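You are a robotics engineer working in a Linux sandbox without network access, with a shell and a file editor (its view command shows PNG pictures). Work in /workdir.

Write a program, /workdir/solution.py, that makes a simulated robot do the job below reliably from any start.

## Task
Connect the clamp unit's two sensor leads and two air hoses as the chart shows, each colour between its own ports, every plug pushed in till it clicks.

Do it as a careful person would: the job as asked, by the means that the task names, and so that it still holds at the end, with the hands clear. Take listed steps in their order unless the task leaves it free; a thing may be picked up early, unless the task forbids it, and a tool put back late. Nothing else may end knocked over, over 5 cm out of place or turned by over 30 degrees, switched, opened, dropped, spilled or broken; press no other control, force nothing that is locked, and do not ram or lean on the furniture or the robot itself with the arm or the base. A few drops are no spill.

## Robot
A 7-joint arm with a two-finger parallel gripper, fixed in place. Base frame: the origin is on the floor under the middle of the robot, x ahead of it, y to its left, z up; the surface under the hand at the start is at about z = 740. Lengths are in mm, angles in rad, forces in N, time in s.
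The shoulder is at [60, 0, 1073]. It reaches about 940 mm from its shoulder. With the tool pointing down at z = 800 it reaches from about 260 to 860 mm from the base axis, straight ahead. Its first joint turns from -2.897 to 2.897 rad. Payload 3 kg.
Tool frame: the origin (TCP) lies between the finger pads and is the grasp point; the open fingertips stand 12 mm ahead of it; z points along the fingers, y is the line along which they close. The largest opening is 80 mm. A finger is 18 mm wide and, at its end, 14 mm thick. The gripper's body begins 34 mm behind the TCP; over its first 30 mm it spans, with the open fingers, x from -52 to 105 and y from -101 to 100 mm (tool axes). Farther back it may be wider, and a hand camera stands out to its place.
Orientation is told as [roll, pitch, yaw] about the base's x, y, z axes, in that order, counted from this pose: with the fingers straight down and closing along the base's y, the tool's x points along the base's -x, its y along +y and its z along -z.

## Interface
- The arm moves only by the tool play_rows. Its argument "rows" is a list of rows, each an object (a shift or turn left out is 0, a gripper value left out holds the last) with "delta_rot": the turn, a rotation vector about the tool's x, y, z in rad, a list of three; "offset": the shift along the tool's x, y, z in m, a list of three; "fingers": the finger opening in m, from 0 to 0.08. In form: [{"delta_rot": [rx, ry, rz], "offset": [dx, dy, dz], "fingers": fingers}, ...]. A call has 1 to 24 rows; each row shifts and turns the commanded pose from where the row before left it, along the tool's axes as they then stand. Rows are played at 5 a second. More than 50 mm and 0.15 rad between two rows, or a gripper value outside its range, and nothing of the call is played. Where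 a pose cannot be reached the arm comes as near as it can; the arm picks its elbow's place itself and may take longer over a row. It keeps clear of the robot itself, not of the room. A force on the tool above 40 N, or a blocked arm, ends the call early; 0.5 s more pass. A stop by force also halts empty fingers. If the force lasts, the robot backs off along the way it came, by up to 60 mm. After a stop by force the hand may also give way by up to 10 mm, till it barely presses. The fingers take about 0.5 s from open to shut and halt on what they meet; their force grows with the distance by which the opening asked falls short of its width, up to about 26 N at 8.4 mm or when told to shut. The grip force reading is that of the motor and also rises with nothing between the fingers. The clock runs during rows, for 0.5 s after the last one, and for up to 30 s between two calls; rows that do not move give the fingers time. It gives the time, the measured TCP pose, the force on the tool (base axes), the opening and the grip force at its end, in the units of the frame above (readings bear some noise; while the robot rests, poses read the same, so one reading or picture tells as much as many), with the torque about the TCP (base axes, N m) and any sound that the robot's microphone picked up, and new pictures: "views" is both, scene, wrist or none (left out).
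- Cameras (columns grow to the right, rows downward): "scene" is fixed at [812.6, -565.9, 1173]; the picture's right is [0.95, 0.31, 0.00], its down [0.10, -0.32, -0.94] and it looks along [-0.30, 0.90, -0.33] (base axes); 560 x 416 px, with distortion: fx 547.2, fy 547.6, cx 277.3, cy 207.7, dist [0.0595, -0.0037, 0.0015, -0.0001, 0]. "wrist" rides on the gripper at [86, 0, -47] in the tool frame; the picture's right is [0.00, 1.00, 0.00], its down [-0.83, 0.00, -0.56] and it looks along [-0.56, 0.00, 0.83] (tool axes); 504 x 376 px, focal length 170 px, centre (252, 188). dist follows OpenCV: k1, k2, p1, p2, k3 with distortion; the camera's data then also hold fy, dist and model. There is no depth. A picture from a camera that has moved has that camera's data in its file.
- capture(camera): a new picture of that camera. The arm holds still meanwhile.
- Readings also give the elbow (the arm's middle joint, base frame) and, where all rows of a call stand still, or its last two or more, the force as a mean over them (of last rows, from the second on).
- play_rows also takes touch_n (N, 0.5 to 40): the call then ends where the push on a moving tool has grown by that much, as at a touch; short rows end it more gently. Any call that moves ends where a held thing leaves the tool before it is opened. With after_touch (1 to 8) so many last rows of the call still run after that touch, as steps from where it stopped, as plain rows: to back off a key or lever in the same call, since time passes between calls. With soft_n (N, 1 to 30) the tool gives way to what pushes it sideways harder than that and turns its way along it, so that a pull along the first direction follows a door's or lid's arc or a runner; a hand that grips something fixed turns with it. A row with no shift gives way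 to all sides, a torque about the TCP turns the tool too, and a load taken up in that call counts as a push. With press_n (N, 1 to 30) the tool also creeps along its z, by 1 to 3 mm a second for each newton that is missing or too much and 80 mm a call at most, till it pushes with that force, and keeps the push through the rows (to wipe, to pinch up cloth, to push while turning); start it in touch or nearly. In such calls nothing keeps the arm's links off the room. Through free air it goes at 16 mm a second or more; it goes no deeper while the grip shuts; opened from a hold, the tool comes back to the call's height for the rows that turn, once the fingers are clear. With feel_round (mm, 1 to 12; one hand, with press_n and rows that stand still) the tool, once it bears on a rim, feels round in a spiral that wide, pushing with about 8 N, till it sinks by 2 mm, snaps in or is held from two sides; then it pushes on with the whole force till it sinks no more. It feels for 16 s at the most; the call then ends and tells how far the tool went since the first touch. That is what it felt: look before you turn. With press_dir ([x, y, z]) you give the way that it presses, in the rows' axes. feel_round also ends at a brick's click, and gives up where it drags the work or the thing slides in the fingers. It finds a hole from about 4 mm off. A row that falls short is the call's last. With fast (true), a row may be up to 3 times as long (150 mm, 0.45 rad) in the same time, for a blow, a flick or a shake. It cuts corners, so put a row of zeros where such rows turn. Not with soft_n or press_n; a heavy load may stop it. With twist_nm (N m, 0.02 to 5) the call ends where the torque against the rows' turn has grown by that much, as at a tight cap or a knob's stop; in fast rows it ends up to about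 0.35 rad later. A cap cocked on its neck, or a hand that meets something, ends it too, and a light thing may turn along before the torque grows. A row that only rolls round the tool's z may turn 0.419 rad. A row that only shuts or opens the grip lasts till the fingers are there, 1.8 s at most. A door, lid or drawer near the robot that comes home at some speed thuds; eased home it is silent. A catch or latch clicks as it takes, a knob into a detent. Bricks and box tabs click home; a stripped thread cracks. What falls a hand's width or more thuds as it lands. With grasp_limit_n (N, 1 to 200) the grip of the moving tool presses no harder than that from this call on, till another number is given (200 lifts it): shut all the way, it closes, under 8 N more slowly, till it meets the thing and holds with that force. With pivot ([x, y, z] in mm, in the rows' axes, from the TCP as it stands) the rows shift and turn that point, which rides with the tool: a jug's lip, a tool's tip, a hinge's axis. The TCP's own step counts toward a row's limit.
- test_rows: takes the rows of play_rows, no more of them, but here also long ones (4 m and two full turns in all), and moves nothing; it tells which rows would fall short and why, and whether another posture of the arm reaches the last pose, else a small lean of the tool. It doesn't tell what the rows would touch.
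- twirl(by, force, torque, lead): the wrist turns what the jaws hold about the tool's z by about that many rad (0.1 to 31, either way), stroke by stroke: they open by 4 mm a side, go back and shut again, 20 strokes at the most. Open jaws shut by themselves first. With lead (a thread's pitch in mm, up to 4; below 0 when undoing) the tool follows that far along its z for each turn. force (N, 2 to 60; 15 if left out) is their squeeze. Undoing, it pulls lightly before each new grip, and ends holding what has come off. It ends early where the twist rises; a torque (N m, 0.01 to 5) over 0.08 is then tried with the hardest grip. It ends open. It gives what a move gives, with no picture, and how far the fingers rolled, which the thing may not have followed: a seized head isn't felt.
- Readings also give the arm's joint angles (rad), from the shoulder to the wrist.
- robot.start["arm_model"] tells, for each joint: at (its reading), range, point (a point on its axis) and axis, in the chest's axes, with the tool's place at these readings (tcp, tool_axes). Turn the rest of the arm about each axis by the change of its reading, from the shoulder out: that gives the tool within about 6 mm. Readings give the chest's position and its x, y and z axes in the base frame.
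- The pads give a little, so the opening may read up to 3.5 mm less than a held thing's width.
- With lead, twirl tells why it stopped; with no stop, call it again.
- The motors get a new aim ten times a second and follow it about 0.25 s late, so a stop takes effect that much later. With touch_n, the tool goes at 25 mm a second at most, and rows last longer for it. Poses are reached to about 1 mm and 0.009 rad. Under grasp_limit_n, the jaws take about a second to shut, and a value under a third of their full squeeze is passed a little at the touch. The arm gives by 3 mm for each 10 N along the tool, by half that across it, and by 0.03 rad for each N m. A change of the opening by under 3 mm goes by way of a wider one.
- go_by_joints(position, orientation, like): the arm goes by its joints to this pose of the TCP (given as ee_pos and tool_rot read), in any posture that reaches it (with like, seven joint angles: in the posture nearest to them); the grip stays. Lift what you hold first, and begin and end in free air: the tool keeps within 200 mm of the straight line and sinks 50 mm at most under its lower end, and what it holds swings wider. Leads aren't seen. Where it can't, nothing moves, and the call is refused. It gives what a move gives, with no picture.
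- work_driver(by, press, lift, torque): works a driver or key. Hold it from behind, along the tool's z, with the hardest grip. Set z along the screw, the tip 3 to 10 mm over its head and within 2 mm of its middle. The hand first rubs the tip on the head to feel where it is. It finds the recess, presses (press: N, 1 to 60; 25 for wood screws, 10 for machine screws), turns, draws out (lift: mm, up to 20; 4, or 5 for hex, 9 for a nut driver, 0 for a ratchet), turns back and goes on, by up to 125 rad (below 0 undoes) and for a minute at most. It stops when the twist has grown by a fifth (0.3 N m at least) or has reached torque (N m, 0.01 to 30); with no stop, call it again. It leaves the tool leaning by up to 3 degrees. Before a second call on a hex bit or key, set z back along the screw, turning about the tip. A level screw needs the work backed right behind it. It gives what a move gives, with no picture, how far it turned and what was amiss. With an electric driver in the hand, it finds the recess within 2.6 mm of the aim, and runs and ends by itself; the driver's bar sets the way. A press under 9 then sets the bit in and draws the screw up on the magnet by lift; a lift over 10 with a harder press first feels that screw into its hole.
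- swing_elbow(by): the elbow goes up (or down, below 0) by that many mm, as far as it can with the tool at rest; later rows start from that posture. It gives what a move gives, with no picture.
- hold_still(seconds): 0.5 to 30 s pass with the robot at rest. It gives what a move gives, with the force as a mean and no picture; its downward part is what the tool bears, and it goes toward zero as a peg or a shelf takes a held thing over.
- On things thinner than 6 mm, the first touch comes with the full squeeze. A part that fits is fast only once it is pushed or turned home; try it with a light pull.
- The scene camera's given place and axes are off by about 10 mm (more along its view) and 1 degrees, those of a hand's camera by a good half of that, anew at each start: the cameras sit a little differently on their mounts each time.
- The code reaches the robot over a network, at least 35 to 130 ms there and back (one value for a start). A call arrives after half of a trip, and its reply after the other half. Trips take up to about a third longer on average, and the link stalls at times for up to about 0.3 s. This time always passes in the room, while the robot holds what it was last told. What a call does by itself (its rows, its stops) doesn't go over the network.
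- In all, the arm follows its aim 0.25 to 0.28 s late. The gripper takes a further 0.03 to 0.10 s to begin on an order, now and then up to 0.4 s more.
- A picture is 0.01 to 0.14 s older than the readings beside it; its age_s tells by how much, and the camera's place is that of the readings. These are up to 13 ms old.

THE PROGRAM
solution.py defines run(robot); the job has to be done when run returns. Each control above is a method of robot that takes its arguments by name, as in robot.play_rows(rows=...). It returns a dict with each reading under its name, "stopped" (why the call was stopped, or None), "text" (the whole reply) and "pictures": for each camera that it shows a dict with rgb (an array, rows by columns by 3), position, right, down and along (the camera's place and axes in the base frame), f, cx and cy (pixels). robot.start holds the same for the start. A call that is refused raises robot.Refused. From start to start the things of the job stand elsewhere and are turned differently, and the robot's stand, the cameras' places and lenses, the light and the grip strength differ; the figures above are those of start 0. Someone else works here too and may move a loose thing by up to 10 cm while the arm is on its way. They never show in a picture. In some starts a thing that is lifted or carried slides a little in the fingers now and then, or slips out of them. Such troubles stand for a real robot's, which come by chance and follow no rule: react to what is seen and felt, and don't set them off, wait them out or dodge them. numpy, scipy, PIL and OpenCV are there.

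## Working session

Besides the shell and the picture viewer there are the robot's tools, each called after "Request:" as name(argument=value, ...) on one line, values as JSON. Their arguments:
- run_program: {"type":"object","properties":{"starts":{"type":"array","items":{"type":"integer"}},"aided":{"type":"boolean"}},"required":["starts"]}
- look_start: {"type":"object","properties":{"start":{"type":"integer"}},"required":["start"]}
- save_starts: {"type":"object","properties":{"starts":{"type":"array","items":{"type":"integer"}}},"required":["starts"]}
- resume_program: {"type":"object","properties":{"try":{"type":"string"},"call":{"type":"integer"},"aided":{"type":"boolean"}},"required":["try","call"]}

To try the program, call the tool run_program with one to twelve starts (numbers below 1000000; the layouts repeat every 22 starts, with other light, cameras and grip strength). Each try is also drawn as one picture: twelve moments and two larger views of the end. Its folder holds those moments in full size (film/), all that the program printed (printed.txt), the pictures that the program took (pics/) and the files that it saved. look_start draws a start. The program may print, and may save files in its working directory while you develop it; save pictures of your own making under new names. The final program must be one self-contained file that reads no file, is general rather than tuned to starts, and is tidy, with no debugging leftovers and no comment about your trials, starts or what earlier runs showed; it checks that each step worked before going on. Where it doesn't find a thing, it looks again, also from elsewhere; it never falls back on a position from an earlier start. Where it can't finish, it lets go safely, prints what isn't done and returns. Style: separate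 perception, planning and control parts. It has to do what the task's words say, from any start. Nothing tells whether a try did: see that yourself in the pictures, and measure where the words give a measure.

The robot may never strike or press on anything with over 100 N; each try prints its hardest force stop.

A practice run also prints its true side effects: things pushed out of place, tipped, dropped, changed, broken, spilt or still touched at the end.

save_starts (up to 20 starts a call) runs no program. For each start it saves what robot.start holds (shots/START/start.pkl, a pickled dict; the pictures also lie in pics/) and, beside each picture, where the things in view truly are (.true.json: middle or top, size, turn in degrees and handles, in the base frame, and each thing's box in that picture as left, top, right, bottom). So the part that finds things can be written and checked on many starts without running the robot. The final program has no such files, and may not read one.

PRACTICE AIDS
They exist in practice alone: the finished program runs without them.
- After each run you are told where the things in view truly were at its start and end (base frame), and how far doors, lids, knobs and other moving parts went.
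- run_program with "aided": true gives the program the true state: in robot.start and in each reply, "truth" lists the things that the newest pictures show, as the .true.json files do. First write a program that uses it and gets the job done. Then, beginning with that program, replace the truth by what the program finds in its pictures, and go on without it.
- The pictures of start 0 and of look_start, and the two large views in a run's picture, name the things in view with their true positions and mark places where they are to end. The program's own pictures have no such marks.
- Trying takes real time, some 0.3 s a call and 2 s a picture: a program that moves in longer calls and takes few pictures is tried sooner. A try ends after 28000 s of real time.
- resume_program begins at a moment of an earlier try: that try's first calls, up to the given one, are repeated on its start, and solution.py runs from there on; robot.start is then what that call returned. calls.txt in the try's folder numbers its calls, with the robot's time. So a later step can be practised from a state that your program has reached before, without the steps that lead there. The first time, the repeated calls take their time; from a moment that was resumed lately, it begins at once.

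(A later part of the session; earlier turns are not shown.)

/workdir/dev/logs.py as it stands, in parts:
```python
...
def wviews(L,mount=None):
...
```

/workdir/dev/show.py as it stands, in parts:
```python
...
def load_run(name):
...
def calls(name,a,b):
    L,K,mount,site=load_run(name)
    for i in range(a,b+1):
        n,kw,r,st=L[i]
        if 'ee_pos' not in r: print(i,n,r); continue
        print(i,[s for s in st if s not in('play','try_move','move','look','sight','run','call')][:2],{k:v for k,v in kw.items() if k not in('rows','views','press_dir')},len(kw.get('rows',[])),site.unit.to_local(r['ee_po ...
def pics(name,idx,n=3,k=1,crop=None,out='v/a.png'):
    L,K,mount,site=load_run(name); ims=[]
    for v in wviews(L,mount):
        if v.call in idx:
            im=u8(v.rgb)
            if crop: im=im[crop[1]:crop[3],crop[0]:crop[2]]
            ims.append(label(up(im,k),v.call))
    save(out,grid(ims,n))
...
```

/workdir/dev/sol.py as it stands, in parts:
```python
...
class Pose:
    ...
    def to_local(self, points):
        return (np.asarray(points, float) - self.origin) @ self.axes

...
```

Request:
run_program(starts=[17,2,7,16,10,3], aided=true)

```text
start 17: the program ran to its end; ended at 2217 s after 753 calls; force stops 1, the hardest at 40 N; side effects: none; picture: runs/012_start17/film.png
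truly, at the start (base frame, mm): yellow sensor lead middle [264.0, 559.0, 745.0]; yellow sensor plug middle [272.0, 669.0, 747.0], turned -17.0 degrees; yellow sensor plug middle [320.0, 655.0, 747.0], turned -17.0 degrees; green sensor lead middle [268.0, 567.0, 744.0]; green sensor plug middle [370.0, 606.0, 747.0], turned -83.0 degrees; green sensor plug middle [379.0, 557.0, 747.0], turned -82.0 degrees; blue air hose middle [551.0, 26.0, 743.0]; blue air plug middle [632.0, 104.0, 747.0], turned -59.0 degrees; blue air plug middle [658.0, 61.0, 747.0], turned -59.0 degrees; red air hose middle [846.0, -11.0, 743.0]; red air plug middle [836.0, 101.0, 747.0], turned -8.0 degrees; red air plug middle [886.0, 94.0, 747.0], turned -8.0 degrees
truly, at the end (base frame, mm): yellow sensor lead middle [357.0, 314.0, 766.0]; yellow sensor plug middle [384.0, 423.0, 792.0], turned -45.0 degrees; yellow sensor plug middle [481.0, 326.0, 791.0], turned -45.0 degrees; green sensor lead middle [346.0, 316.0, 767.0]; green sensor plug middle [439.0, 368.0, 792.0], turned 136.0 degrees; green sensor plug middle [406.0, 398.0, 791.0], turned 136.0 degrees; blue air hose middle [511.0, 156.0, 768.0]; blue air plug middle [533.0, 276.0, 792.0], turned -45.0 degrees; blue air plug middle [628.0, 182.0, 792.0], turned -45.0 degrees; red air hose middle [499.0, 161.0, 768.0]; red air plug middle [558.0, 252.0, 792.0], turned -45.0 degrees; red air plug middle [587.0, 222.0, 792.0], turned -44.0 degrees; wiring chart middle [718.0, 419.0, 873.0], turned -51.0 degrees
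Setback: the arm stopped in row 6: the force on the tool changed by as much as was asked
Setback: the cable was missed
Setback: the cable was missed
Setback: the cable was missed
Setback: the arm stopped in row 4: the force on the tool changed by as much as was asked
Setback: the arm stopped in row 7: the force on the tool changed by as much as was asked
Setback: the plug is not alone between the fingers
Setback: the plug is not alone between the fingers
Setback: the plug is not alone between the fingers
Setback: the fingers came down on something
Setback: the fingers came down on something
Setback: the fingers came down on something
Setback: the cable cannot be pinched where it lies
Setback: the fingers came down on something
Setback: the fingers came down on something
Setback: the fingers came down on something
Setback: the cable was missed
Setback: the arm stopped in row 10: the force on the tool changed by as much as was asked
Setback: the arm stopped in row 6: the force on the tool changed by as much as was asked
Setback: the arm stopped in row 4: the force on the tool changed by as much as was asked
Setback: the arm stopped in row 4: the force on the tool changed by as much as was asked
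Setback: the arm stopped in row 7: the force on the tool changed by as much as was asked
Setback: the arm stopped in row 6: the force on the tool changed by as much as was asked
Setback: the plug is not alone between the fingers
All eight plugs have clicked into their ports.

start 2: the program ran to its end; ended at 714 s after 249 calls; force stops 3, the hardest at 40 N; side effects: none; picture: runs/012_start2/film.png
truly, at the start (base frame, mm): yellow sensor lead middle [172.0, 462.0, 744.0]; yellow sensor plug middle [221.0, 563.0, 747.0], turned -35.0 degrees; yellow sensor plug middle [249.0, 537.0, 747.0], turned -35.0 degrees; green sensor lead middle [227.0, 433.0, 744.0]; green sensor plug middle [316.0, 499.0, 747.0], turned -65.0 degrees; green sensor plug middle [334.0, 454.0, 747.0], turned -68.0 degrees; blue air hose middle [484.0, 82.0, 743.0]; blue air plug middle [584.0, 132.0, 747.0], turned -76.0 degrees; blue air plug middle [596.0, 84.0, 747.0], turned -76.0 degrees; red air hose middle [703.0, -112.0, 743.0]; red air plug middle [752.0, -11.0, 747.0], turned -39.0 degrees; red air plug middle [791.0, -43.0, 747.0], turned -39.0 degrees
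truly, at the end (base frame, mm): yellow sensor lead middle [523.0, 216.0, 753.0]; yellow sensor plug middle [481.0, 140.0, 747.0], turned 84.0 degrees; yellow sensor plug middle [481.0, 326.0, 791.0], turned -46.0 degrees; green sensor lead middle [503.0, 231.0, 762.0]; green sensor plug middle [484.0, 163.0, 747.0], turned 77.0 degrees; green sensor plug middle [439.0, 367.0, 792.0], turned -41.0 degrees; blue air hose middle [508.0, 157.0, 768.0]; blue air plug middle [533.0, 276.0, 792.0], turned -45.0 degrees; blue air plug middle [628.0, 182.0, 792.0], turned -45.0 degrees; red air hose middle [497.0, 163.0, 768.0]; red air plug middle [557.0, 252.0, 792.0], turned -45.0 degrees; red air plug middle [587.0, 223.0, 792.0], turned -45.0 degrees; wiring chart middle [740.0, 416.0, 873.0], turned -39.0 degrees
Setback: the arm stopped in row 2: the held thing left the tool
Setback: the arm stopped in row 1: the force on the tool passed its limit at 40 N (the readings are from after the stop)
Setback: the arm stopped in row 4: the force on the tool changed by as much as was asked
Setback: the fingers came down on something
Setback: the fingers came down on something
Setback: no way was found to a plug of the green or yellow lead
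Setback: no way was found to a plug of the green or yellow lead
Setback: no way was found to a plug of the green or yellow lead
Setback: no way was found to a plug of the green or yellow lead
Not done: green to sensor 2, yellow to sensor 1

start 7: the program ran to its end; ended at 434 s after 151 calls; force stops 0; side effects: none; picture: runs/012_start7/film.png
truly, at the start (base frame, mm): yellow sensor lead middle [25.0, 582.0, 743.0]; yellow sensor plug middle [111.0, 653.0, 747.0], turned -64.0 degrees; yellow sensor plug middle [133.0, 608.0, 747.0], turned -64.0 degrees; green sensor lead middle [213.0, 477.0, 743.0]; green sensor plug middle [251.0, 580.0, 747.0], turned -34.0 degrees; green sensor plug middle [293.0, 552.0, 747.0], turned -34.0 degrees; blue air hose middle [502.0, 151.0, 743.0]; blue air plug middle [543.0, 255.0, 747.0], turned -34.0 degrees; blue air plug middle [585.0, 227.0, 747.0], turned -34.0 degrees; red air hose middle [642.0, 112.0, 743.0]; red air plug middle [731.0, 181.0, 747.0], turned -65.0 degrees; red air plug middle [751.0, 136.0, 747.0], turned -65.0 degrees; wiring chart middle [704.0, 531.0, 873.0], turned -43.0 degrees
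truly, at the end (base frame, mm): yellow sensor lead middle [325.0, 409.0, 771.0]; yellow sensor plug middle [348.0, 529.0, 792.0], turned -45.0 degrees; yellow sensor plug middle [446.0, 432.0, 792.0], turned -45.0 degrees; green sensor lead middle [315.0, 416.0, 767.0]; green sensor plug middle [372.0, 505.0, 792.0], turned -44.0 degrees; green sensor plug middle [403.0, 474.0, 792.0], turned -45.0 degrees; blue air hose middle [473.0, 263.0, 768.0]; blue air plug middle [498.0, 382.0, 792.0], turned -45.0 degrees; blue air plug middle [593.0, 288.0, 792.0], turned -45.0 degrees; red air hose middle [463.0, 268.0, 768.0]; red air plug middle [522.0, 358.0, 792.0], turned -45.0 degrees; red air plug middle [552.0, 329.0, 792.0], turned -45.0 degrees; wiring chart middle [704.0, 531.0, 873.0], turned -43.0 degrees
All eight plugs have clicked into their ports.

start 16: the program ran to its end; ended at 661 s after 215 calls; force stops 0; side effects: none; picture: runs/012_start16/film.png
truly, at the start (base frame, mm): yellow sensor lead middle [161.0, 676.0, 743.0]; yellow sensor plug middle [249.0, 743.0, 747.0], turned -66.0 degrees; yellow sensor plug middle [270.0, 697.0, 747.0], turned -66.0 degrees; green sensor lead middle [273.0, 453.0, 743.0]; green sensor plug middle [293.0, 561.0, 747.0], turned -24.0 degrees; green sensor plug middle [339.0, 541.0, 747.0], turned -24.0 degrees; blue air hose middle [742.0, 220.0, 746.0]; blue air plug middle [792.0, 320.0, 747.0], turned -41.0 degrees; blue air plug middle [831.0, 289.0, 747.0], turned -43.0 degrees; red air hose middle [776.0, 223.0, 744.0]; red air plug middle [880.0, 264.0, 747.0], turned -82.0 degrees; red air plug middle [889.0, 213.0, 747.0], turned -81.0 degrees
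truly, at the end (base frame, mm): yellow sensor lead middle [360.0, 445.0, 771.0]; yellow sensor plug middle [384.0, 565.0, 792.0], turned -45.0 degrees; yellow sensor plug middle [481.0, 467.0, 792.0], turned -45.0 degrees; green sensor lead middle [350.0, 451.0, 767.0]; green sensor plug middle [408.0, 541.0, 792.0], turned -44.0 degrees; green sensor plug middle [439.0, 510.0, 792.0], turned -45.0 degrees; blue air hose middle [524.0, 289.0, 765.0]; blue air plug middle [533.0, 418.0, 792.0], turned -46.0 degrees; blue air plug middle [628.0, 323.0, 792.0], turned -44.0 degrees; red air hose middle [570.0, 315.0, 777.0]; red air plug middle [587.0, 364.0, 792.0], turned -45.0 degrees; red air plug middle [558.0, 393.0, 792.0], turned -45.0 degrees; wiring chart middle [721.0, 609.0, 873.0], turned -29.0 degrees
Setback: the arm stopped in row 3: the held thing left the tool
Setback: the plug sits badly in the fingers
All eight plugs have clicked into their ports.

start 10: the program ran to its end; ended at 475 s after 154 calls; force stops 0; side effects: none; picture: runs/012_start10/film.png
truly, at the start (base frame, mm): yellow sensor lead middle [180.0, 625.0, 744.0]; yellow sensor plug middle [234.0, 713.0, 747.0], turned -52.0 degrees; yellow sensor plug middle [274.0, 691.0, 747.0], turned -45.0 degrees; green sensor lead middle [230.0, 655.0, 743.0]; green sensor plug middle [314.0, 732.0, 747.0], turned -61.0 degrees; green sensor plug middle [333.0, 685.0, 747.0], turned -56.0 degrees; blue air hose middle [624.0, 80.0, 743.0]; blue air plug middle [632.0, 192.0, 747.0], turned -17.0 degrees; blue air plug middle [680.0, 177.0, 747.0], turned -17.0 degrees; red air hose middle [754.0, 208.0, 743.0]; red air plug middle [828.0, 293.0, 747.0],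 turned -56.0 degrees; red air plug middle [856.0, 252.0, 747.0], turned -56.0 degrees
truly, at the end (base frame, mm): yellow sensor lead middle [359.0, 448.0, 768.0]; yellow sensor plug middle [382.0, 565.0, 792.0], turned -47.0 degrees; yellow sensor plug middle [481.0, 467.0, 792.0], turned -45.0 degrees; green sensor lead middle [347.0, 454.0, 767.0]; green sensor plug middle [408.0, 541.0, 792.0], turned -45.0 degrees; green sensor plug middle [439.0, 510.0, 792.0], turned -45.0 degrees; blue air hose middle [508.0, 299.0, 768.0]; blue air plug middle [533.0, 418.0, 792.0], turned -46.0 degrees; blue air plug middle [628.0, 323.0, 792.0], turned -45.0 degrees; red air hose middle [505.0, 299.0, 769.0]; red air plug middle [557.0, 394.0, 792.0], turned -45.0 degrees; red air plug middle [587.0, 364.0, 792.0], turned -45.0 degrees; wiring chart middle [607.0, 734.0, 873.0], turned -61.0 degrees
All eight plugs have clicked into their ports.

start 3: the program ran to its end; ended at 539 s after 182 calls; force stops 0; side effects: none; picture: runs/012_start3/film.png
truly, at the start (base frame, mm): yellow sensor lead middle [143.0, 674.0, 744.0]; yellow sensor plug middle [226.0, 750.0, 747.0], turned -64.0 degrees; yellow sensor plug middle [255.0, 689.0, 747.0], turned -66.0 degrees; green sensor lead middle [226.0, 694.0, 743.0]; green sensor plug middle [323.0, 746.0, 747.0], turned -73.0 degrees; green sensor plug middle [336.0, 698.0, 747.0], turned -75.0 degrees; blue air hose middle [660.0, 229.0, 743.0]; blue air plug middle [742.0, 307.0, 747.0], turned -59.0 degrees; blue air plug middle [767.0, 264.0, 747.0], turned -59.0 degrees; red air hose middle [712.0, 32.0, 743.0]; red air plug middle [748.0, 138.0, 747.0], turned -32.0 degrees;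 red air plug middle [790.0, 111.0, 747.0], turned -32.0 degrees
truly, at the end (base frame, mm): yellow sensor lead middle [359.0, 448.0, 767.0]; yellow sensor plug middle [383.0, 565.0, 792.0], turned -47.0 degrees; yellow sensor plug middle [481.0, 467.0, 792.0], turned -45.0 degrees; green sensor lead middle [349.0, 452.0, 768.0]; green sensor plug middle [408.0, 541.0, 792.0], turned -45.0 degrees; green sensor plug middle [439.0, 510.0, 792.0], turned -45.0 degrees; blue air hose middle [508.0, 298.0, 768.0]; blue air plug middle [533.0, 417.0, 792.0], turned -45.0 degrees; blue air plug middle [628.0, 323.0, 792.0], turned -45.0 degrees; red air hose middle [497.0, 304.0, 768.0]; red air plug middle [558.0, 393.0, 792.0], turned -45.0 degrees; red air plug middle [587.0, 364.0, 792.0], turned -45.0 degrees; wiring chart middle [782.0, 599.0, 873.0], turned -52.0 degrees
Setback: the arm stopped in row 4: the held thing left the tool
All eight plugs have clicked into their ports.
```

```bash
cd /workdir; grep -v -E " (close|grip|pull|cable|seat) " runs/012_start2/notes.txt | cut -c1-150 | head -50; cd dev; python3 show.py c 012_start2 12 62 | cut -c1-150
```

```text
10 calibration lock=0.73 misfit=0.12 count=8 unit=[393.6,433.8,791.6]
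11 chart score=0.88 read=True
13 ends colour=green at=(-55,-27,-24d) (-101,-8,-17d) covered=4 step=Grasp cost=6.75
13 ends colour=yellow at=(-176,-28,11d) (-214,-30,11d) covered=0 step=Grasp cost=0.00
21 hold quality=0.91 moved=[-0.6,0.7,0.6] tip=0.11 width=13.50
23 push clicked=True miss=[0.4,-0.2,0.6]
28 ends colour=yellow at=(-139,-72,58d) covered=0 step=Grasp cost=0.00
35 trouble text=the arm stopped in row 2: the held thing left the tool
39 ends colour=yellow at=(-115,-45,42d) covered=0 step=Drag cost=70.44
45 pinch short=0.42 width=2.90 pitch=0.00 at=(-53,-107,50d) to=(-3,-182,39d)
50 ends colour=yellow at=(-66,-123,49d) covered=1 step=Drag cost=86.83
56 pinch short=0.52 width=3.00 pitch=0.00 at=(-8,-168,62d) to=(-9,-209,37d)
62 ends colour=yellow at=(-63,-163,67d) covered=1 step=Drag cost=219.19
68 pinch short=0.22 width=2.60 pitch=0.00 at=(110,-210,115d) to=(251,-208,101d)
69 trouble text=the arm stopped in row 1: the force on the tool passed its limit at 40 N (the readings are from after the stop)
74 ends colour=yellow at=(-59,-164,67d) covered=1 step=Drag cost=220.42
81 pinch short=1.42 width=2.60 pitch=0.00 at=(130,-196,152d) to=(87,-220,124d)
82 trouble text=the arm stopped in row 4: the force on the tool changed by as much as was asked
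87 ends colour=green at=(-60,-138,40d) (-15,-88,33d) covered=3 step=Grasp cost=6.75
95 hold quality=0.92 moved=[-1.6,0.7,0.8] tip=-0.39 width=13.50
97 push clicked=True miss=[0.2,-0.9,0.3]
103 ends colour=green at=(-62,-134,53d) covered=0 step=Drag cost=108.63
110 pinch short=1.42 width=2.90 pitch=0.00 at=(50,-203,58d) to=(88,-217,52d)
115 ends colour=green at=(-24,-148,59d) covered=2 step=Drag cost=84.35
122 pinch short=1.52 width=3.00 pitch=0.00 at=(39,-185,62d) to=(281,-131,97d)
127 ends colour=green at=(190,-148,105d) covered=0 step=Drag cost=97.56
133 pinch short=1.02 width=2.90 pitch=0.00 at=(256,-130,106d) to=(321,-136,83d)
139 ends colour=green at=(257,-127,127d) covered=0 step=Grasp cost=193.65
144 trouble text=the fingers came down on something
149 ends colour=green at=(257,-128,128d) covered=0 step=Grasp cost=218.65
154 trouble text=the fingers came down on something
158 ends colour=red at=(618,-58,4d) (569,-63,6d) covered=0 step=Grasp cost=0.00
158 ends colour=blue at=(347,-70,-30d) (389,-105,-31d) covered=0 step=Grasp cost=18.95
166 hold quality=0.94 moved=[-2.2,0.8,1.4] tip=-1.30 width=13.20
168 push clicked=True miss=[0.3,-1.4,0.4]
173 ends colour=blue at=(388,-104,-55d) covered=0 step=Grasp cost=6.75
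181 hold quality=0.94 moved=[2.1,0.6,-0.1] tip=1.78 width=13.00
183 push clicked=True miss=[0.4,1.4,-0.0]
189 ends colour=red at=(618,-58,4d) (569,-63,7d) covered=0 step=Grasp cost=0.00
197 hold quality=0.92 moved=[1.0,0.6,-0.6] tip=3.35 width=12.80
199 push clicked=True miss=[0.3,0.3,-0.8]
205 ends colour=red at=(487,-134,-77d) covered=0 step=Grasp cost=0.00
213 hold quality=0.91 moved=[0.9,0.7,-0.5] tip=2.98 width=12.90
215 push clicked=True miss=[0.1,0.6,-0.5]
221 ends colour=green at=(256,-128,124d) covered=2 step=NoneType cost=None
221 ends colour=yellow at=(269,-146,131d) covered=5 step=NoneType cost=None
221 trouble text=no way was found to a plug of the green or yellow lead
227 ends colour=green at=(256,-128,123d) covered=1 step=NoneType cost=None
227 ends colour=yellow at=(269,-146,130d) covered=6 step=NoneType cost=None
227 trouble text=no way was found to a plug of the green or yellow lead
12 ['survey_chart', 'survey'] {} 6 [171.3 -90.5 170.3] F [-0.1 -0.1  0.5] 23.9  
13 ['look_from', 'find_leads'] {} 18 [-129.4  -91.5  170. ] F [-0.4 -0.8  0.9] 23.9  
14 ['hover', 'take'] {} 9 [-175.2  -31.1   44.5] F [ 0.3 -0.4  0.1] 23.9  
15 ['hover', 'take'] {'touch_n': 6} 4 [-174.3  -31.5   -7.1] F [ 0.1  0.2 -0.3] 23.9  
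16 ['descend', 'come_down_on'] {'touch_n': 6} 1 [-175.3  -34.6  -11.2] F [-0.4  0.4  0.1] 23.9  
17 ['descend', 'come_down_on'] {'touch_n': 4} 6 [-175.8  -34.6  -32.1] F [ 0.  -0.3  0.2] 23.9  
18 ['descend', 'come_down_on'] {'touch_n': 4} 3 [-175.1  -34.8  -37.9] F [ 0.   0.  -0.1] 23.9  
19 ['set_fingers', 'grip'] {} 4 [-175.1  -34.8  -37.8] F [ 0.3 -0.6  1.2] 13.5  
20 ['insert', 'advance'] {'touch_n': 7} 20 [138.  -46.7  32.9] F [-0.1  0.6  0.4] 13.5  
21 ['check_hold', 'insert'] {'touch_n': 7} 3 [137.7 -47.    7.3] F [0.3 0.7 0.9] 13.5  
22 ['insert', 'advance'] {'touch_n': 6} 4 [137.9 -33.3   7.2] F [ 0.6 -1.1  0.5] 13.5  
23 ['push_home', 'insert'] {'touch_n': 15} 12 [138.4 -18.9   7.2] F [-0.1 -0.9  2.2] 13.5 snap stopped in row 12: the force on the tool changed by as 
24 ['push_home', 'insert'] {'touch_n': 4} 20 [138.4 -18.9   7.2] F [-0.3 -0.3  0. ] 13.5  stopped in row 6: the force on the tool changed by as much a
25 ['set_fingers', 'release'] {} 4 [138.5 -19.    6.3] F [ 0.1 -0.8 -0.4] 20.5  
26 ['rise', 'release'] {} 2 [138.1 -19.3  35.9] F [-0.4  0.4  0.5] 20.5  
27 ['set_fingers', 'release'] {} 4 [137.9 -19.3  35.9] F [ 0.9 -0.2 -0.2] 24.5  
28 ['look_from', 'find_leads'] {} 18 [-129.1  -90.1  170. ] F [-0.8 -0.5  0. ] 24.5  
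29 ['hover', 'take'] {} 11 [-135.4  -74.7   45.6] F [-0.2  0.4 -0.4] 24.5  
30 ['hover', 'take'] {'touch_n': 6} 4 [-135.7  -74.6   -8.2] F [ 1.3  0.7 -0.4] 24.5  
31 ['descend', 'come_down_on'] {'touch_n': 6} 1 [-136.   -75.3  -12.5] F [-0.2  0.8  0.3] 24.5  
32 ['descend', 'come_down_on'] {'touch_n': 4} 6 [-135.5  -75.4  -30.3] F [-0.7  0.1 -0.8] 24.5  
33 ['descend', 'come_down_on'] {'touch_n': 4} 3 [-135.6  -75.4  -37.7] F [ 0.1 -0.4 -0.4] 24.5  
34 ['set_fingers', 'grip'] {} 4 [-135.7  -75.8  -37.8] F [1.1 0.4 0.6] 13.7  
35 ['insert', 'advance'] {'touch_n': 7} 13 [-135.9  -74.9   17.6] F [-0.4 -1.3  0.4] 0.0  stopped in row 2: the held thing left the tool; the commande
36 ['set_fingers', 'let_go'] {} 4 [-136.   -74.7   17.5] F [ 1.   1.  -0.5] 20.1  
37 ['let_go', '<module>'] {} 2 [-136.7  -75.1   46.9] F [-0.8  0.2 -0.1] 20.1  
38 ['set_fingers', 'let_go'] {} 4 [-136.8  -75.1   46.9] F [-1.8  0.5  0.4] 24.0  
39 ['look_from', 'find_leads'] {} 14 [-129.6  -90.8  170.5] F [-0.4  0.5 -0.2] 24.0  
40 ['hover', 'drag'] {} 10 [ -51.9 -107.4   45.8] F [-0.4  0.2 -0.4] 24.0  
41 ['hover', 'drag'] {'touch_n': 6} 4 [ -54.2 -107.4   -9.8] F [-0.1 -1.1 -0.8] 24.0  
42 ['descend', 'drag'] {'touch_n': 6} 1 [ -53.1 -107.4  -14.3] F [ 0.5 -0.4  0.9] 24.0  
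43 ['descend', 'drag'] {'touch_n': 4} 6 [ -52.7 -106.6  -32.4] F [0.1 0.3 0.2] 24.0  
44 ['descend', 'drag'] {'touch_n': 4} 3 [ -52.7 -106.3  -39.1] F [-0.6 -0.8  0.5] 24.0  
45 ['set_fingers', 'drag'] {} 4 [ -52.9 -106.3  -39. ] F [-0.4 -0.6 -0.3] 2.9  
46 ['drag', 'advance'] {'touch_n': 6} 8 [  -2.7 -182.4  -22.7] F [ 0.7  0.1 -0.4] 2.9  
47 ['drag', 'advance'] {'touch_n': 3} 3 [  -2.3 -182.7  -36. ] F [ 0.  -0.1 -0.2] 2.9  
48 ['set_fingers', 'drag'] {} 4 [  -2.4 -182.4  -35.9] F [-0.1  0.3  0.2] 24.1  
49 ['rise', 'drag'] {} 2 [  -1.8 -181.9   -6. ] F [-0.3  0.6 -0.1] 24.1  
50 ['look_from', 'find_leads'] {} 15 [-131.7  -90.5  169.3] F [0.6 0.4 0.1] 24.1  
51 ['hover', 'drag'] {} 11 [  -8.9 -168.3   45.6] F [-0.6  0.3 -0.1] 24.1  
52 ['hover', 'drag'] {'touch_n': 6} 4 [  -8.8 -168.2   -9.8] F [ 0.5 -0.5 -0.2] 24.1  
53 ['descend', 'drag'] {'touch_n': 6} 1 [  -8.1 -167.5  -13.8] F [0.8 0.1 0.1] 24.1  
54 ['descend', 'drag'] {'touch_n': 4} 6 [  -8.2 -167.5  -32.2] F [-0.2  1.2 -0.5] 24.1  
55 ['descend', 'drag'] {'touch_n': 4} 3 [  -8.  -167.3  -39. ] F [-0.7 -0.1 -0.1] 24.1  
56 ['set_fingers', 'drag'] {} 4 [  -7.8 -167.3  -39. ] F [-0.1 -0.6  0.3] 3.0  
57 ['drag', 'advance'] {'touch_n': 6} 5 [  -9.  -209.5  -22.5] F [0.3 0.7 0.5] 3.0  
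58 ['drag', 'advance'] {'touch_n': 3} 3 [  -9.1 -208.3  -35.5] F [-0.4  1.2  0.5] 3.0  
59 ['set_fingers', 'drag'] {} 4 [  -9.1 -208.4  -35.5] F [ 0.4 -0.1 -0.1] 23.9  
60 ['rise', 'drag'] {} 2 [  -8.9 -208.8   -5.8] F [ 0.1 -0.4  0.2] 23.9  
61 ['look_from', 'find_leads'] {} 15 [-131.6  -90.6  169.3] F [0.  0.  0.6] 23.9  
62 ['look_from', 'find_leads'] {} 18 [ 173.2 -110.3  170.5] F [0.3 0.  0. ] 23.9  
```

```bash
cd /workdir/dev; python3 show.py c 012_start2 66 70 | cut -c1-170;  python3 show.py c 012_start2 79 83 | cut -c1-170; grep -n "passed its limit" -c ../runs/012_start2/notes.txt; python3 - <<'E'
from show import *
for n in ('012_start2','012_start17'):
    L,K,mount,site=load_run(n)
    for i,e in enumerate(L):
        if 'passed its limit' in (e[2].get('stopped') or ''): calls(n,i-1,i)
E
python3 show.py p 012_start2 "[13,28,39,50,62,64,87,103,139,221,227,141]" 4 0.8
```

```text
66 ['descend', 'drag'] {'touch_n': 4} 6 [ 110.2 -209.7  -31.8] F [ 0.5 -0.1  0.4] 23.9  
67 ['descend', 'drag'] {'touch_n': 4} 3 [ 110.3 -209.8  -39.3] F [-1.1  0.6  2.8] 23.9  
68 ['set_fingers', 'drag'] {} 4 [ 109.9 -210.6  -37.9] F [-0.1 -0.5  1.7] 2.6  stopped in row 1: the force on the tool passed its limit at 
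69 ['drag', 'advance'] {'touch_n': 6} 11 [ 109.9 -210.2  -39.3] F [ 0.6 -0.4 -0.5] 2.6  stopped in row 1: the force on the tool passed its limit at 
70 ['set_fingers', 'let_go'] {} 4 [ 109.8 -210.5  -38.2] F [0.1 0.8 1.1] 8.9  stopped in row 1: the force on the tool passed its limit at 
79 ['descend', 'drag'] {'touch_n': 4} 3 [ 129.9 -196.1  -39.4] F [0.8 0.1 0.6] 24.0  stopped in row 3: the force on the tool changed by as much a
80 ['descend', 'drag'] {} 1 [ 129.7 -195.9  -38.1] F [ 0.1  0.4 -0.9] 24.0  
81 ['set_fingers', 'drag'] {} 4 [ 129.7 -195.9  -38.1] F [-1.1 -0.4 -0.7] 2.6  
82 ['drag', 'advance'] {'touch_n': 6} 5 [ 109.9 -205.4  -21.9] F [0.3 3.6 0.4] 2.6  stopped in row 4: the force on the tool changed by as much a
83 ['set_fingers', 'let_go'] {} 4 [ 109.9 -204.4  -21.7] F [-0.7  0.4 -0.1] 20.3  
1
67 ['descend', 'drag'] {'touch_n': 4} 3 [ 110.3 -209.8  -39.3] F [-1.1  0.6  2.8] 23.9  
68 ['set_fingers', 'drag'] {} 4 [ 109.9 -210.6  -37.9] F [-0.1 -0.5  1.7] 2.6  stopped in row 1: the force on the tool passed its limit at 
68 ['set_fingers', 'drag'] {} 4 [ 109.9 -210.6  -37.9] F [-0.1 -0.5  1.7] 2.6  stopped in row 1: the force on the tool passed its limit at 
69 ['drag', 'advance'] {'touch_n': 6} 11 [ 109.9 -210.2  -39.3] F [ 0.6 -0.4 -0.5] 2.6  stopped in row 1: the force on the tool passed its limit at 
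69 ['drag', 'advance'] {'touch_n': 6} 11 [ 109.9 -210.2  -39.3] F [ 0.6 -0.4 -0.5] 2.6  stopped in row 1: the force on the tool passed its limit at 
70 ['set_fingers', 'let_go'] {} 4 [ 109.8 -210.5  -38.2] F [0.1 0.8 1.1] 8.9  stopped in row 1: the force on the tool passed its limit at 
363 ['descend', 'come_down_on'] {'touch_n': 6} 1 [ -13.8 -182.5   -9.8] F [ 0.1 -0.5  0.9] 23.4  
364 ['descend', 'come_down_on'] {'touch_n': 4} 6 [ -14.8 -182.5  -25.9] F [-0.1  0.6  0.2] 23.4  stopped in row 6: the force on the tool passed its limit at 
```

View /workdir/dev/v/a.png

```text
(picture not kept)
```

```bash
cd /workdir && grep -E " (ends|trouble|push|pinch|seat|end) " runs/012_start17/notes.txt | sed -e 's/colour=//; s/covered=/c/; s/step=//; s/text=//; s/the force on the tool changed by as much as was asked/TOUCH/; s/pitch=[-0-9.]* //; s/miss=.*//' | cut -c1-100 | awk 'NR<=22 || NR>150'; cd dev;  python3 show.py p 012_start17 "$(grep ' ends ' ../runs/012_start17/notes.txt | awk '{print $1}' | uniq | awk 'NR<=8 || NR%5==0' | head -16 | tr '\n' ',')" 4 0.8
```

```text
14 ends green at=(-97,78,-38d) (-138,106,-37d) c8 Grasp cost=27.90
14 ends yellow at=(-253,81,28d) (-209,106,27d) c0 Grasp cost=0.00
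24 push clicked=True 
29 ends yellow at=(-120,-48,55d) c1 Grasp cost=0.00
39 push clicked=True 
45 ends green at=(-66,-14,37d) (-10,-20,54d) c10 Drag cost=104.52
51 pinch short=-0.12 width=3.20 at=(73,-144,-33d) to=(386,-167,19d)
52 trouble the arm stopped in row 6: TOUCH
57 ends green at=(-32,-16,49d) (43,-25,36d) c3 Drag cost=139.31
64 pinch short=4.49 width=0.00 at=(97,-94,20d) to=(7,-226,-38d)
64 trouble the cable was missed
69 ends green at=(-32,-16,48d) (38,-21,33d) c6 Drag cost=141.56
76 pinch short=3.59 width=0.00 at=(91,-92,23d) to=(0,-224,-37d)
76 trouble the cable was missed
83 ends green at=(-32,-15,48d) c4 Drag cost=118.27
90 pinch short=4.48 width=0.00 at=(45,-114,11d) to=(-45,-246,-42d)
90 trouble the cable was missed
97 ends green at=(33,-23,42d) c4 Drag cost=87.48
103 pinch short=0.78 width=3.30 at=(101,-118,22d) to=(66,-233,-10d)
104 trouble the arm stopped in row 4: TOUCH
109 ends red at=(550,76,37d) (590,106,35d) c0 Grasp cost=7.20
109 ends blue at=(450,-79,-14d) (401,-67,-12d) c0 Grasp cost=0.00
```

View /workdir/dev/v/a.png

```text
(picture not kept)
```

```bash
cd /workdir && tail -42 runs/012_start17/notes.txt | sed -e 's/colour=//; s/covered=/c/; s/step=//; s/text=//; s/the force on the tool changed by as much as was asked/TOUCH/; s/pitch=[-0-9.]* //' | cut -c1-100 | grep -v -E " (close|cable|grip) "; cd dev; python3 - <<'E'
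from show import *
L,K,mount,site=load_run('012_start17')
for i,e in enumerate(L):
    if e[2].get('heard') not in (None,'snap'): calls('012_start17',i,i)
for t in L[-2][2].get('truth') or []:
    if 'green' in t['name']: print(t, site.unit.to_local(t['centre']).round(1))
pics('012_start17',[v.call for v in wviews(L,mount)][-2:],2,3,[130,100,380,300])
E
```

```text
683 seat port=sensor 2 out=1.50 quality=0.88
684 seat port=valve A out=-1.00 quality=0.79
684 seat port=cylinder 2 out=-0.50 quality=0.87
684 seat port=valve B out=0.50 quality=0.91
684 seat port=cylinder 1 out=0.50 quality=0.90
689 trouble the plug is not alone between the fingers
693 ends yellow at=(27,-64,3d) c0 Drag cost=55.44
699 pinch short=0.08 width=2.60 at=(29,-152,17d) to=(31,-217,7d)
704 ends yellow at=(27,-157,37d) c0 Grasp cost=0.00
712 hold quality=0.92 moved=[-1.7,0.3,1.2] tip=-4.52 width=13.30
714 push clicked=True miss=[0.0,-0.2,-0.0]
715 pull stopped=True moved=0.00
724 ends green at=(98,-105,-23d) c4 Grasp cost=35.03
732 hold quality=0.89 moved=[0.4,0.1,0.1] tip=-0.18 width=13.50
734 push clicked=True miss=[0.0,-0.1,0.1]
735 pull stopped=True moved=0.21
739 seat port=hub 3 out=3.50 quality=0.78
739 seat port=sensor 2 out=1.50 quality=0.88
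739 seat port=sensor 1 out=-1.50 quality=0.87
739 seat port=hub 1 out=-1.00 quality=0.93
740 seat port=valve A out=-0.50 quality=0.79
740 seat port=cylinder 2 out=0.00 quality=0.88
740 seat port=valve B out=0.50 quality=0.91
740 seat port=cylinder 1 out=0.50 quality=0.90
746 push clicked=False miss=[-0.3,4.0,0.0]
747 pull stopped=True moved=0.07
751 seat port=sensor 2 out=1.50 quality=0.88
751 seat port=sensor 1 out=-1.50 quality=0.85
751 seat port=hub 1 out=-1.00 quality=0.93
751 seat port=hub 3 out=-0.50 quality=0.83
752 seat port=valve A out=-0.50 quality=0.79
752 seat port=cylinder 2 out=0.00 quality=0.87
752 seat port=valve B out=0.50 quality=0.91
752 seat port=cylinder 1 out=0.00 quality=0.90
753 end real=1973.00 cpu=289.49 sim=2216.90
196 ['look_from', 'find_leads'] {} 13 [ 170.7 -111.1  169.6] F [-0.1  0.7 -0.3] 23.8 pop 
667 ['look_from', 'find_leads'] {} 13 [ 169.7 -110.7  170.3] F [0.2 0.8 0.8] 23.7 pop 
{'name': 'green sensor lead', 'centre': [346.0, 316.0, 767.0], 'corners': [[316.0, 260.0, 746.0], [424.0, 353.0, 792.0], [391.0, 382.0, 790.0], [288.0, 291.0, 742.0]], 'top_z': 792.0} [  49.3 -117.   -25. ]
{'name': 'green sensor plug', 'centre': [439.0, 368.0, 792.0], 'size': [14.0, 14.0, 48.0], 'yaw': 136.0, 'tilt': 91, 'foot_top_z': [784.0, 799.0]} [ 78.3 -14.5  -0. ]
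{'name': 'green sensor plug', 'centre': [406.0, 398.0, 791.0], 'size': [14.0, 14.0, 48.0], 'yaw': 136.0, 'tilt': 92, 'foot_top_z': [783.0, 799.0]} [ 33.7 -16.6  -1. ]
```

View /workdir/dev/v/a.png

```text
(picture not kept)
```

```bash
cd /workdir; wc -l src/*.py; cat build.sh; ls
```

```text
  187 src/10_base.py
   67 src/20_view.py
  163 src/30_unit.py
   52 src/40_chart.py
  296 src/50_leads.py
  334 src/60_plan.py
   77 src/70_arm.py
  276 src/80_survey.py
  103 src/90_job.py
 1555 total
#!/bin/sh
# ./build.sh -> dev build with logging; ./build.sh final -> clean; ./build.sh stress "scramble unplug"
cd /workdir
cat src/[0-9]*.py > dev/sol.py
if [ "$1" = final ]; then grep -v '# DEV$' dev/sol.py > solution.py; else cat dev/sol.py dev/logwrap.py > solution.py; fi
if [ "$1" = stress ]; then echo "STRESS = '$2'" >> solution.py; cat dev/stress.py >> solution.py; fi
python3 -m py_compile solution.py
__pycache__
bak
build.sh
dev
pics
runs
shots
solution.py
src
start0
v
```

```bash
cd /workdir; cat src/10_base.py src/20_view.py
```

```text
"""Connect the clamp unit's sensor leads and air hoses as its wiring chart shows.

The file has four parts: what is known of the equipment, perception, planning and control.
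Lengths are in mm, angles in rad and forces in N.
"""
from dataclasses import dataclass, field, replace

import cv2
import numpy as np
from scipy import ndimage
from scipy.optimize import least_squares
from scipy.spatial.transform import Rotation

# ======================================================================================
# Equipment
# ======================================================================================

UP = np.array([0.0, 0.0, 1.0])
BENCH_HEIGHT = 740.0                    # roughly; measured anew from the ports
SHOULDER = np.array([60.0, 0.0, 1073.0])
TOOL_DOWN = np.diag([-1.0, 1.0, -1.0])
FINGERTIP = 12.0                        # ahead of the TCP

# The unit's axes: x along the row of ports, y into them, z up, from the first port.
PORTS = {"sensor 1": 0.0, "sensor 2": 34.0, "hub 1": 78.0, "hub 2": 108.0, "hub 3": 138.0,
         "hub 4": 168.0, "valve A": 210.0, "valve B": 244.0, "cylinder 1": 286.0,
         "cylinder 2": 344.0}
PORT_HEIGHT = 52.0                      # over the bench
UNIT_MIDDLE = 172.0
UNIT_BOXES = np.array([                 # lowest and highest corner
    [[-32, -12, -52], [388, 62, -42]],  # base plate
    [[-12, 0, -52], [46, 42, 19]],      # sensors
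    [[46, 0, -52], [260, 75, 28]],      # hub and valve, with their feeds behind
    [[210, 14, 28], [244, 48, 44]],     # solenoid
    [[260, 0, -52], [360, 46, 22]],     # cylinder
    [[360, 10, -12], [388, 34, 12]],    # piston rod
], float)

# The chart's axes are like the unit's, from the middle of its foot; its board leans back.
CHART_WIDTH, CHART_LENGTH, CHART_DEPTH, CHART_LEAN = 420.0, 300.0, 195.0, np.radians(28)

# A lead's hue in degrees, and the saturation at its outline, with the bench taken as white.
LEAD_COLOURS = {"green": (136, 0.29), "yellow": (52, 0.46), "red": (0, 0.38), "blue": (220, 0.40)}
CABLE_RADIUS, CABLE_LENGTH = 2.0, 345.0

# A plug's x points to its nose: boot, coloured sleeve, nut and nose follow each other.
BOOT_END, SLEEVE_END, NUT_START, NUT_FRONT = -23.0, -15.0, 4.0, 15.0
NOSE_LENGTH = {False: 10.0, True: 13.0}     # sensor plug and air plug
PLUG_RADIUS = 7.0
PLUG_SECTION = np.array([(7, 4), (4, 7), (-4, 7), (-7, 4), (-7, -4), (-4, -7), (4, -7), (7, -4)], float)


class Trouble(Exception):
    """A step did not work."""


def is_air_port(name):
    return name.startswith(("valve", "cylinder"))


def heading(yaw):
    return np.array([np.cos(yaw), np.sin(yaw), 0.0])


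def yaw_of(vector):
    return float(np.arctan2(vector[1], vector[0]))


def wrap(angle):
    return (angle + np.pi) % (2 * np.pi) - np.pi


def ramp(x, low, high):
    return np.clip((x - low) / (high - low), 0.0, 1.0)


def lattice(*axes):
    """All combinations of the given values, one to a row."""
    return np.array(np.meshgrid(*axes, indexing="ij"), float).reshape(len(axes), -1).T


@dataclass
class Pose:
    """A place and its axes, which are the matrix's columns."""
    origin: np.ndarray
    axes: np.ndarray

    def to_world(self, points):
        return np.asarray(points, float) @ self.axes.T + self.origin

    def to_local(self, points):
        return (np.asarray(points, float) - self.origin) @ self.axes

    def carry(self, inner):
        return Pose(self.to_world(inner.origin), self.axes @ inner.axes)

    def inverse(self):
        return Pose(-self.origin @ self.axes, self.axes.T)

    def moved(self, shift):
        return Pose(self.origin + shift, self.axes)

    def nudged(self, step):
        """Shifted and turned along its own axes by six numbers."""
        return self.carry(Pose(np.asarray(step[:3]), Rotation.from_rotvec(step[3:6]).as_matrix()))


def standing(origin, yaw):
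    """The axes of a thing on the bench whose y, which leads into its front, has this yaw."""
    inward = heading(yaw)
    return Pose(np.asarray(origin, float), np.stack([np.cross(inward, UP), inward, UP], axis=1))


def tool_pose(position, yaw, pitch=0.0, roll=0.0):
    axes = Rotation.from_euler("xyz", [roll, pitch, yaw]).as_matrix() @ TOOL_DOWN
    return Pose(np.asarray(position, float), axes)


def tool_yaw(tool):
    return yaw_of(-tool.axes[:, 0])


def tool_pitch(tool):
    return float(np.arcsin(tool.axes[2, 0]))


def at_height(pose, height):
    return pose.moved(UP * (height - pose.origin[2]))


def facing(thing):
    return yaw_of(thing.axes[:, 1])


def lying(origin, yaw, pitch=0.0):
    """The pose of a plug whose nose points along this yaw."""
    return Pose(np.asarray(origin, float), Rotation.from_euler("yz", [pitch, yaw]).as_matrix())


@dataclass
class Solid:
    """A convex body: the points p with normals @ p <= limits."""
    normals: np.ndarray
    limits: np.ndarray

    @classmethod
    def box(cls, frame, low, high):
        return cls(np.r_[np.eye(3), -np.eye(3)], np.r_[high, np.negative(low)].astype(float)).placed(frame)

    def placed(self, frame):
        normals = self.normals @ frame.axes.T
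        return Solid(normals, self.limits + normals @ frame.origin)

    def distance(self, points):
        return (points @ self.normals.T - self.limits).max(-1)

    def blocks(self, eye, rays, margin=0.0):
        """Which rays from the eye run into the body."""
        slope = rays @ self.normals.T
        slope = np.where(np.abs(slope) < 1e-9, 1e-9, slope)
        meet = (self.limits + margin - self.normals @ eye) / slope
        enter = np.where(slope < 0, meet, 0.0).max(-1)
        return np.maximum(enter, 0.0) < np.where(slope > 0, meet, np.inf).min(-1)


def unit_solids(unit):
    return [Solid.box(unit, low, high) for low, high in UNIT_BOXES]


def chart_solid(chart):
    half, sin, cos = CHART_WIDTH / 2, np.sin(CHART_LEAN), np.cos(CHART_LEAN)
    normals = np.r_[np.eye(3), -np.eye(3), [[0, -cos, sin]]]
    return Solid(normals, np.array([half, CHART_DEPTH, CHART_LENGTH * cos, half, 2, 0, 2])).placed(chart)


def hand_boxes(opening):
    """The hand's parts as boxes in the tool's axes: fingers first, then what is above them."""
    gap = opening / 2
    fingers = [((-9, gap, -10), (9, gap + 14, FINGERTIP)), ((-11, gap, -34), (11, gap + 26, -10))]
    fingers += [((low[0], -high[1], low[2]), (high[0], -low[1], high[2])) for low, high in fingers]
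    return fingers + [((-22, -102, -55), (22, 102, -34)),       # body
                      ((-32, -104, -105), (32, 104, -55)),
                      ((-54, -18, -95), (-22, 18, -40)),        # block on its front
                      ((66, -22, -85), (114, 22, -34)),         # camera
                      ((-65, -90, -260), (65, 90, -105))]       # wrist


# ======================================================================================
# Perception
# ======================================================================================

@dataclass
class View:
    """A picture and its camera, whose axes are right, down and along."""
    rgb: np.ndarray
    camera: Pose
    focal: np.ndarray
    centre: np.ndarray
    radial: tuple = (0.0, 0.0)
    tool: Pose = None
    opening: float = 0.0

    @classmethod
    def of(cls, picture, tool=None, opening=0.0):
        axes = np.array([picture["right"], picture["down"], picture["along"]], float).T
        camera = Pose(np.array(picture["position"], float), Rotation.from_matrix(axes).as_matrix())
        dist = picture.get("dist")
        return cls(np.asarray(picture["rgb"], np.float32), camera,
                   np.array([picture["f"], picture.get("fy", picture["f"])], float),
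                   np.array([picture["cx"], picture["cy"]], float),
                   (0.0, 0.0) if dist is None else (dist[0], dist[1]), tool, opening)

    def mounted(self, mount):
        """The same picture, with the camera at this place on the tool."""
        return replace(self, camera=self.tool.carry(mount))

    def project(self, points):
        local = self.camera.to_local(points)
        flat = local[..., :2] / np.maximum(local[..., 2:], 1e-3)
        r2 = np.minimum((flat ** 2).sum(-1, keepdims=True), 4.0)
        return self.centre + self.focal * flat * (1 + self.radial[0] * r2 + self.radial[1] * r2 ** 2)

    def rays(self, pixels):
        flat = (np.asarray(pixels, float) - self.centre) / self.focal
        flat = flat / (1 + self.radial[0] * (flat ** 2).sum(-1, keepdims=True))
        return np.concatenate([flat, np.ones_like(flat[..., :1])], -1) @ self.camera.axes.T

    def on_plane(self, pixels, point, normal=UP):
        rays = self.rays(pixels)
        depth = (point - self.camera.origin) @ normal / (rays @ normal)
        return self.camera.origin + rays * depth[..., None]

    def shows(self, pixels, margin=1.0):
        height, width = self.rgb.shape[:2]
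        return ((pixels >= margin) & (pixels <= np.array([width, height]) - 1 - margin)).all(-1)

    def sample(self, image, points, method=cv2.INTER_LINEAR):
        """The image's values where a two-dimensional array of points shows; 0 outside."""
        pixels = np.clip(self.project(points), -50, 5000).astype(np.float32)
        return cv2.remap(image, pixels, None, method)


def plane_grid(frame, across, upward, step):
    """Points in a frame's x-z plane, as the rows and columns of a picture."""
    x, z = np.meshgrid(np.arange(across[0], across[1] + step / 2, step),
                       np.arange(upward[0], upward[1] + step / 2, step))
    return frame.to_world(np.stack([x, np.zeros_like(x), z], -1))


def peak_offset(before, peak, after):
    bend = before - 2 * peak + after
    return 0.5 * (before - after) / bend if bend < 0 else 0.0
```

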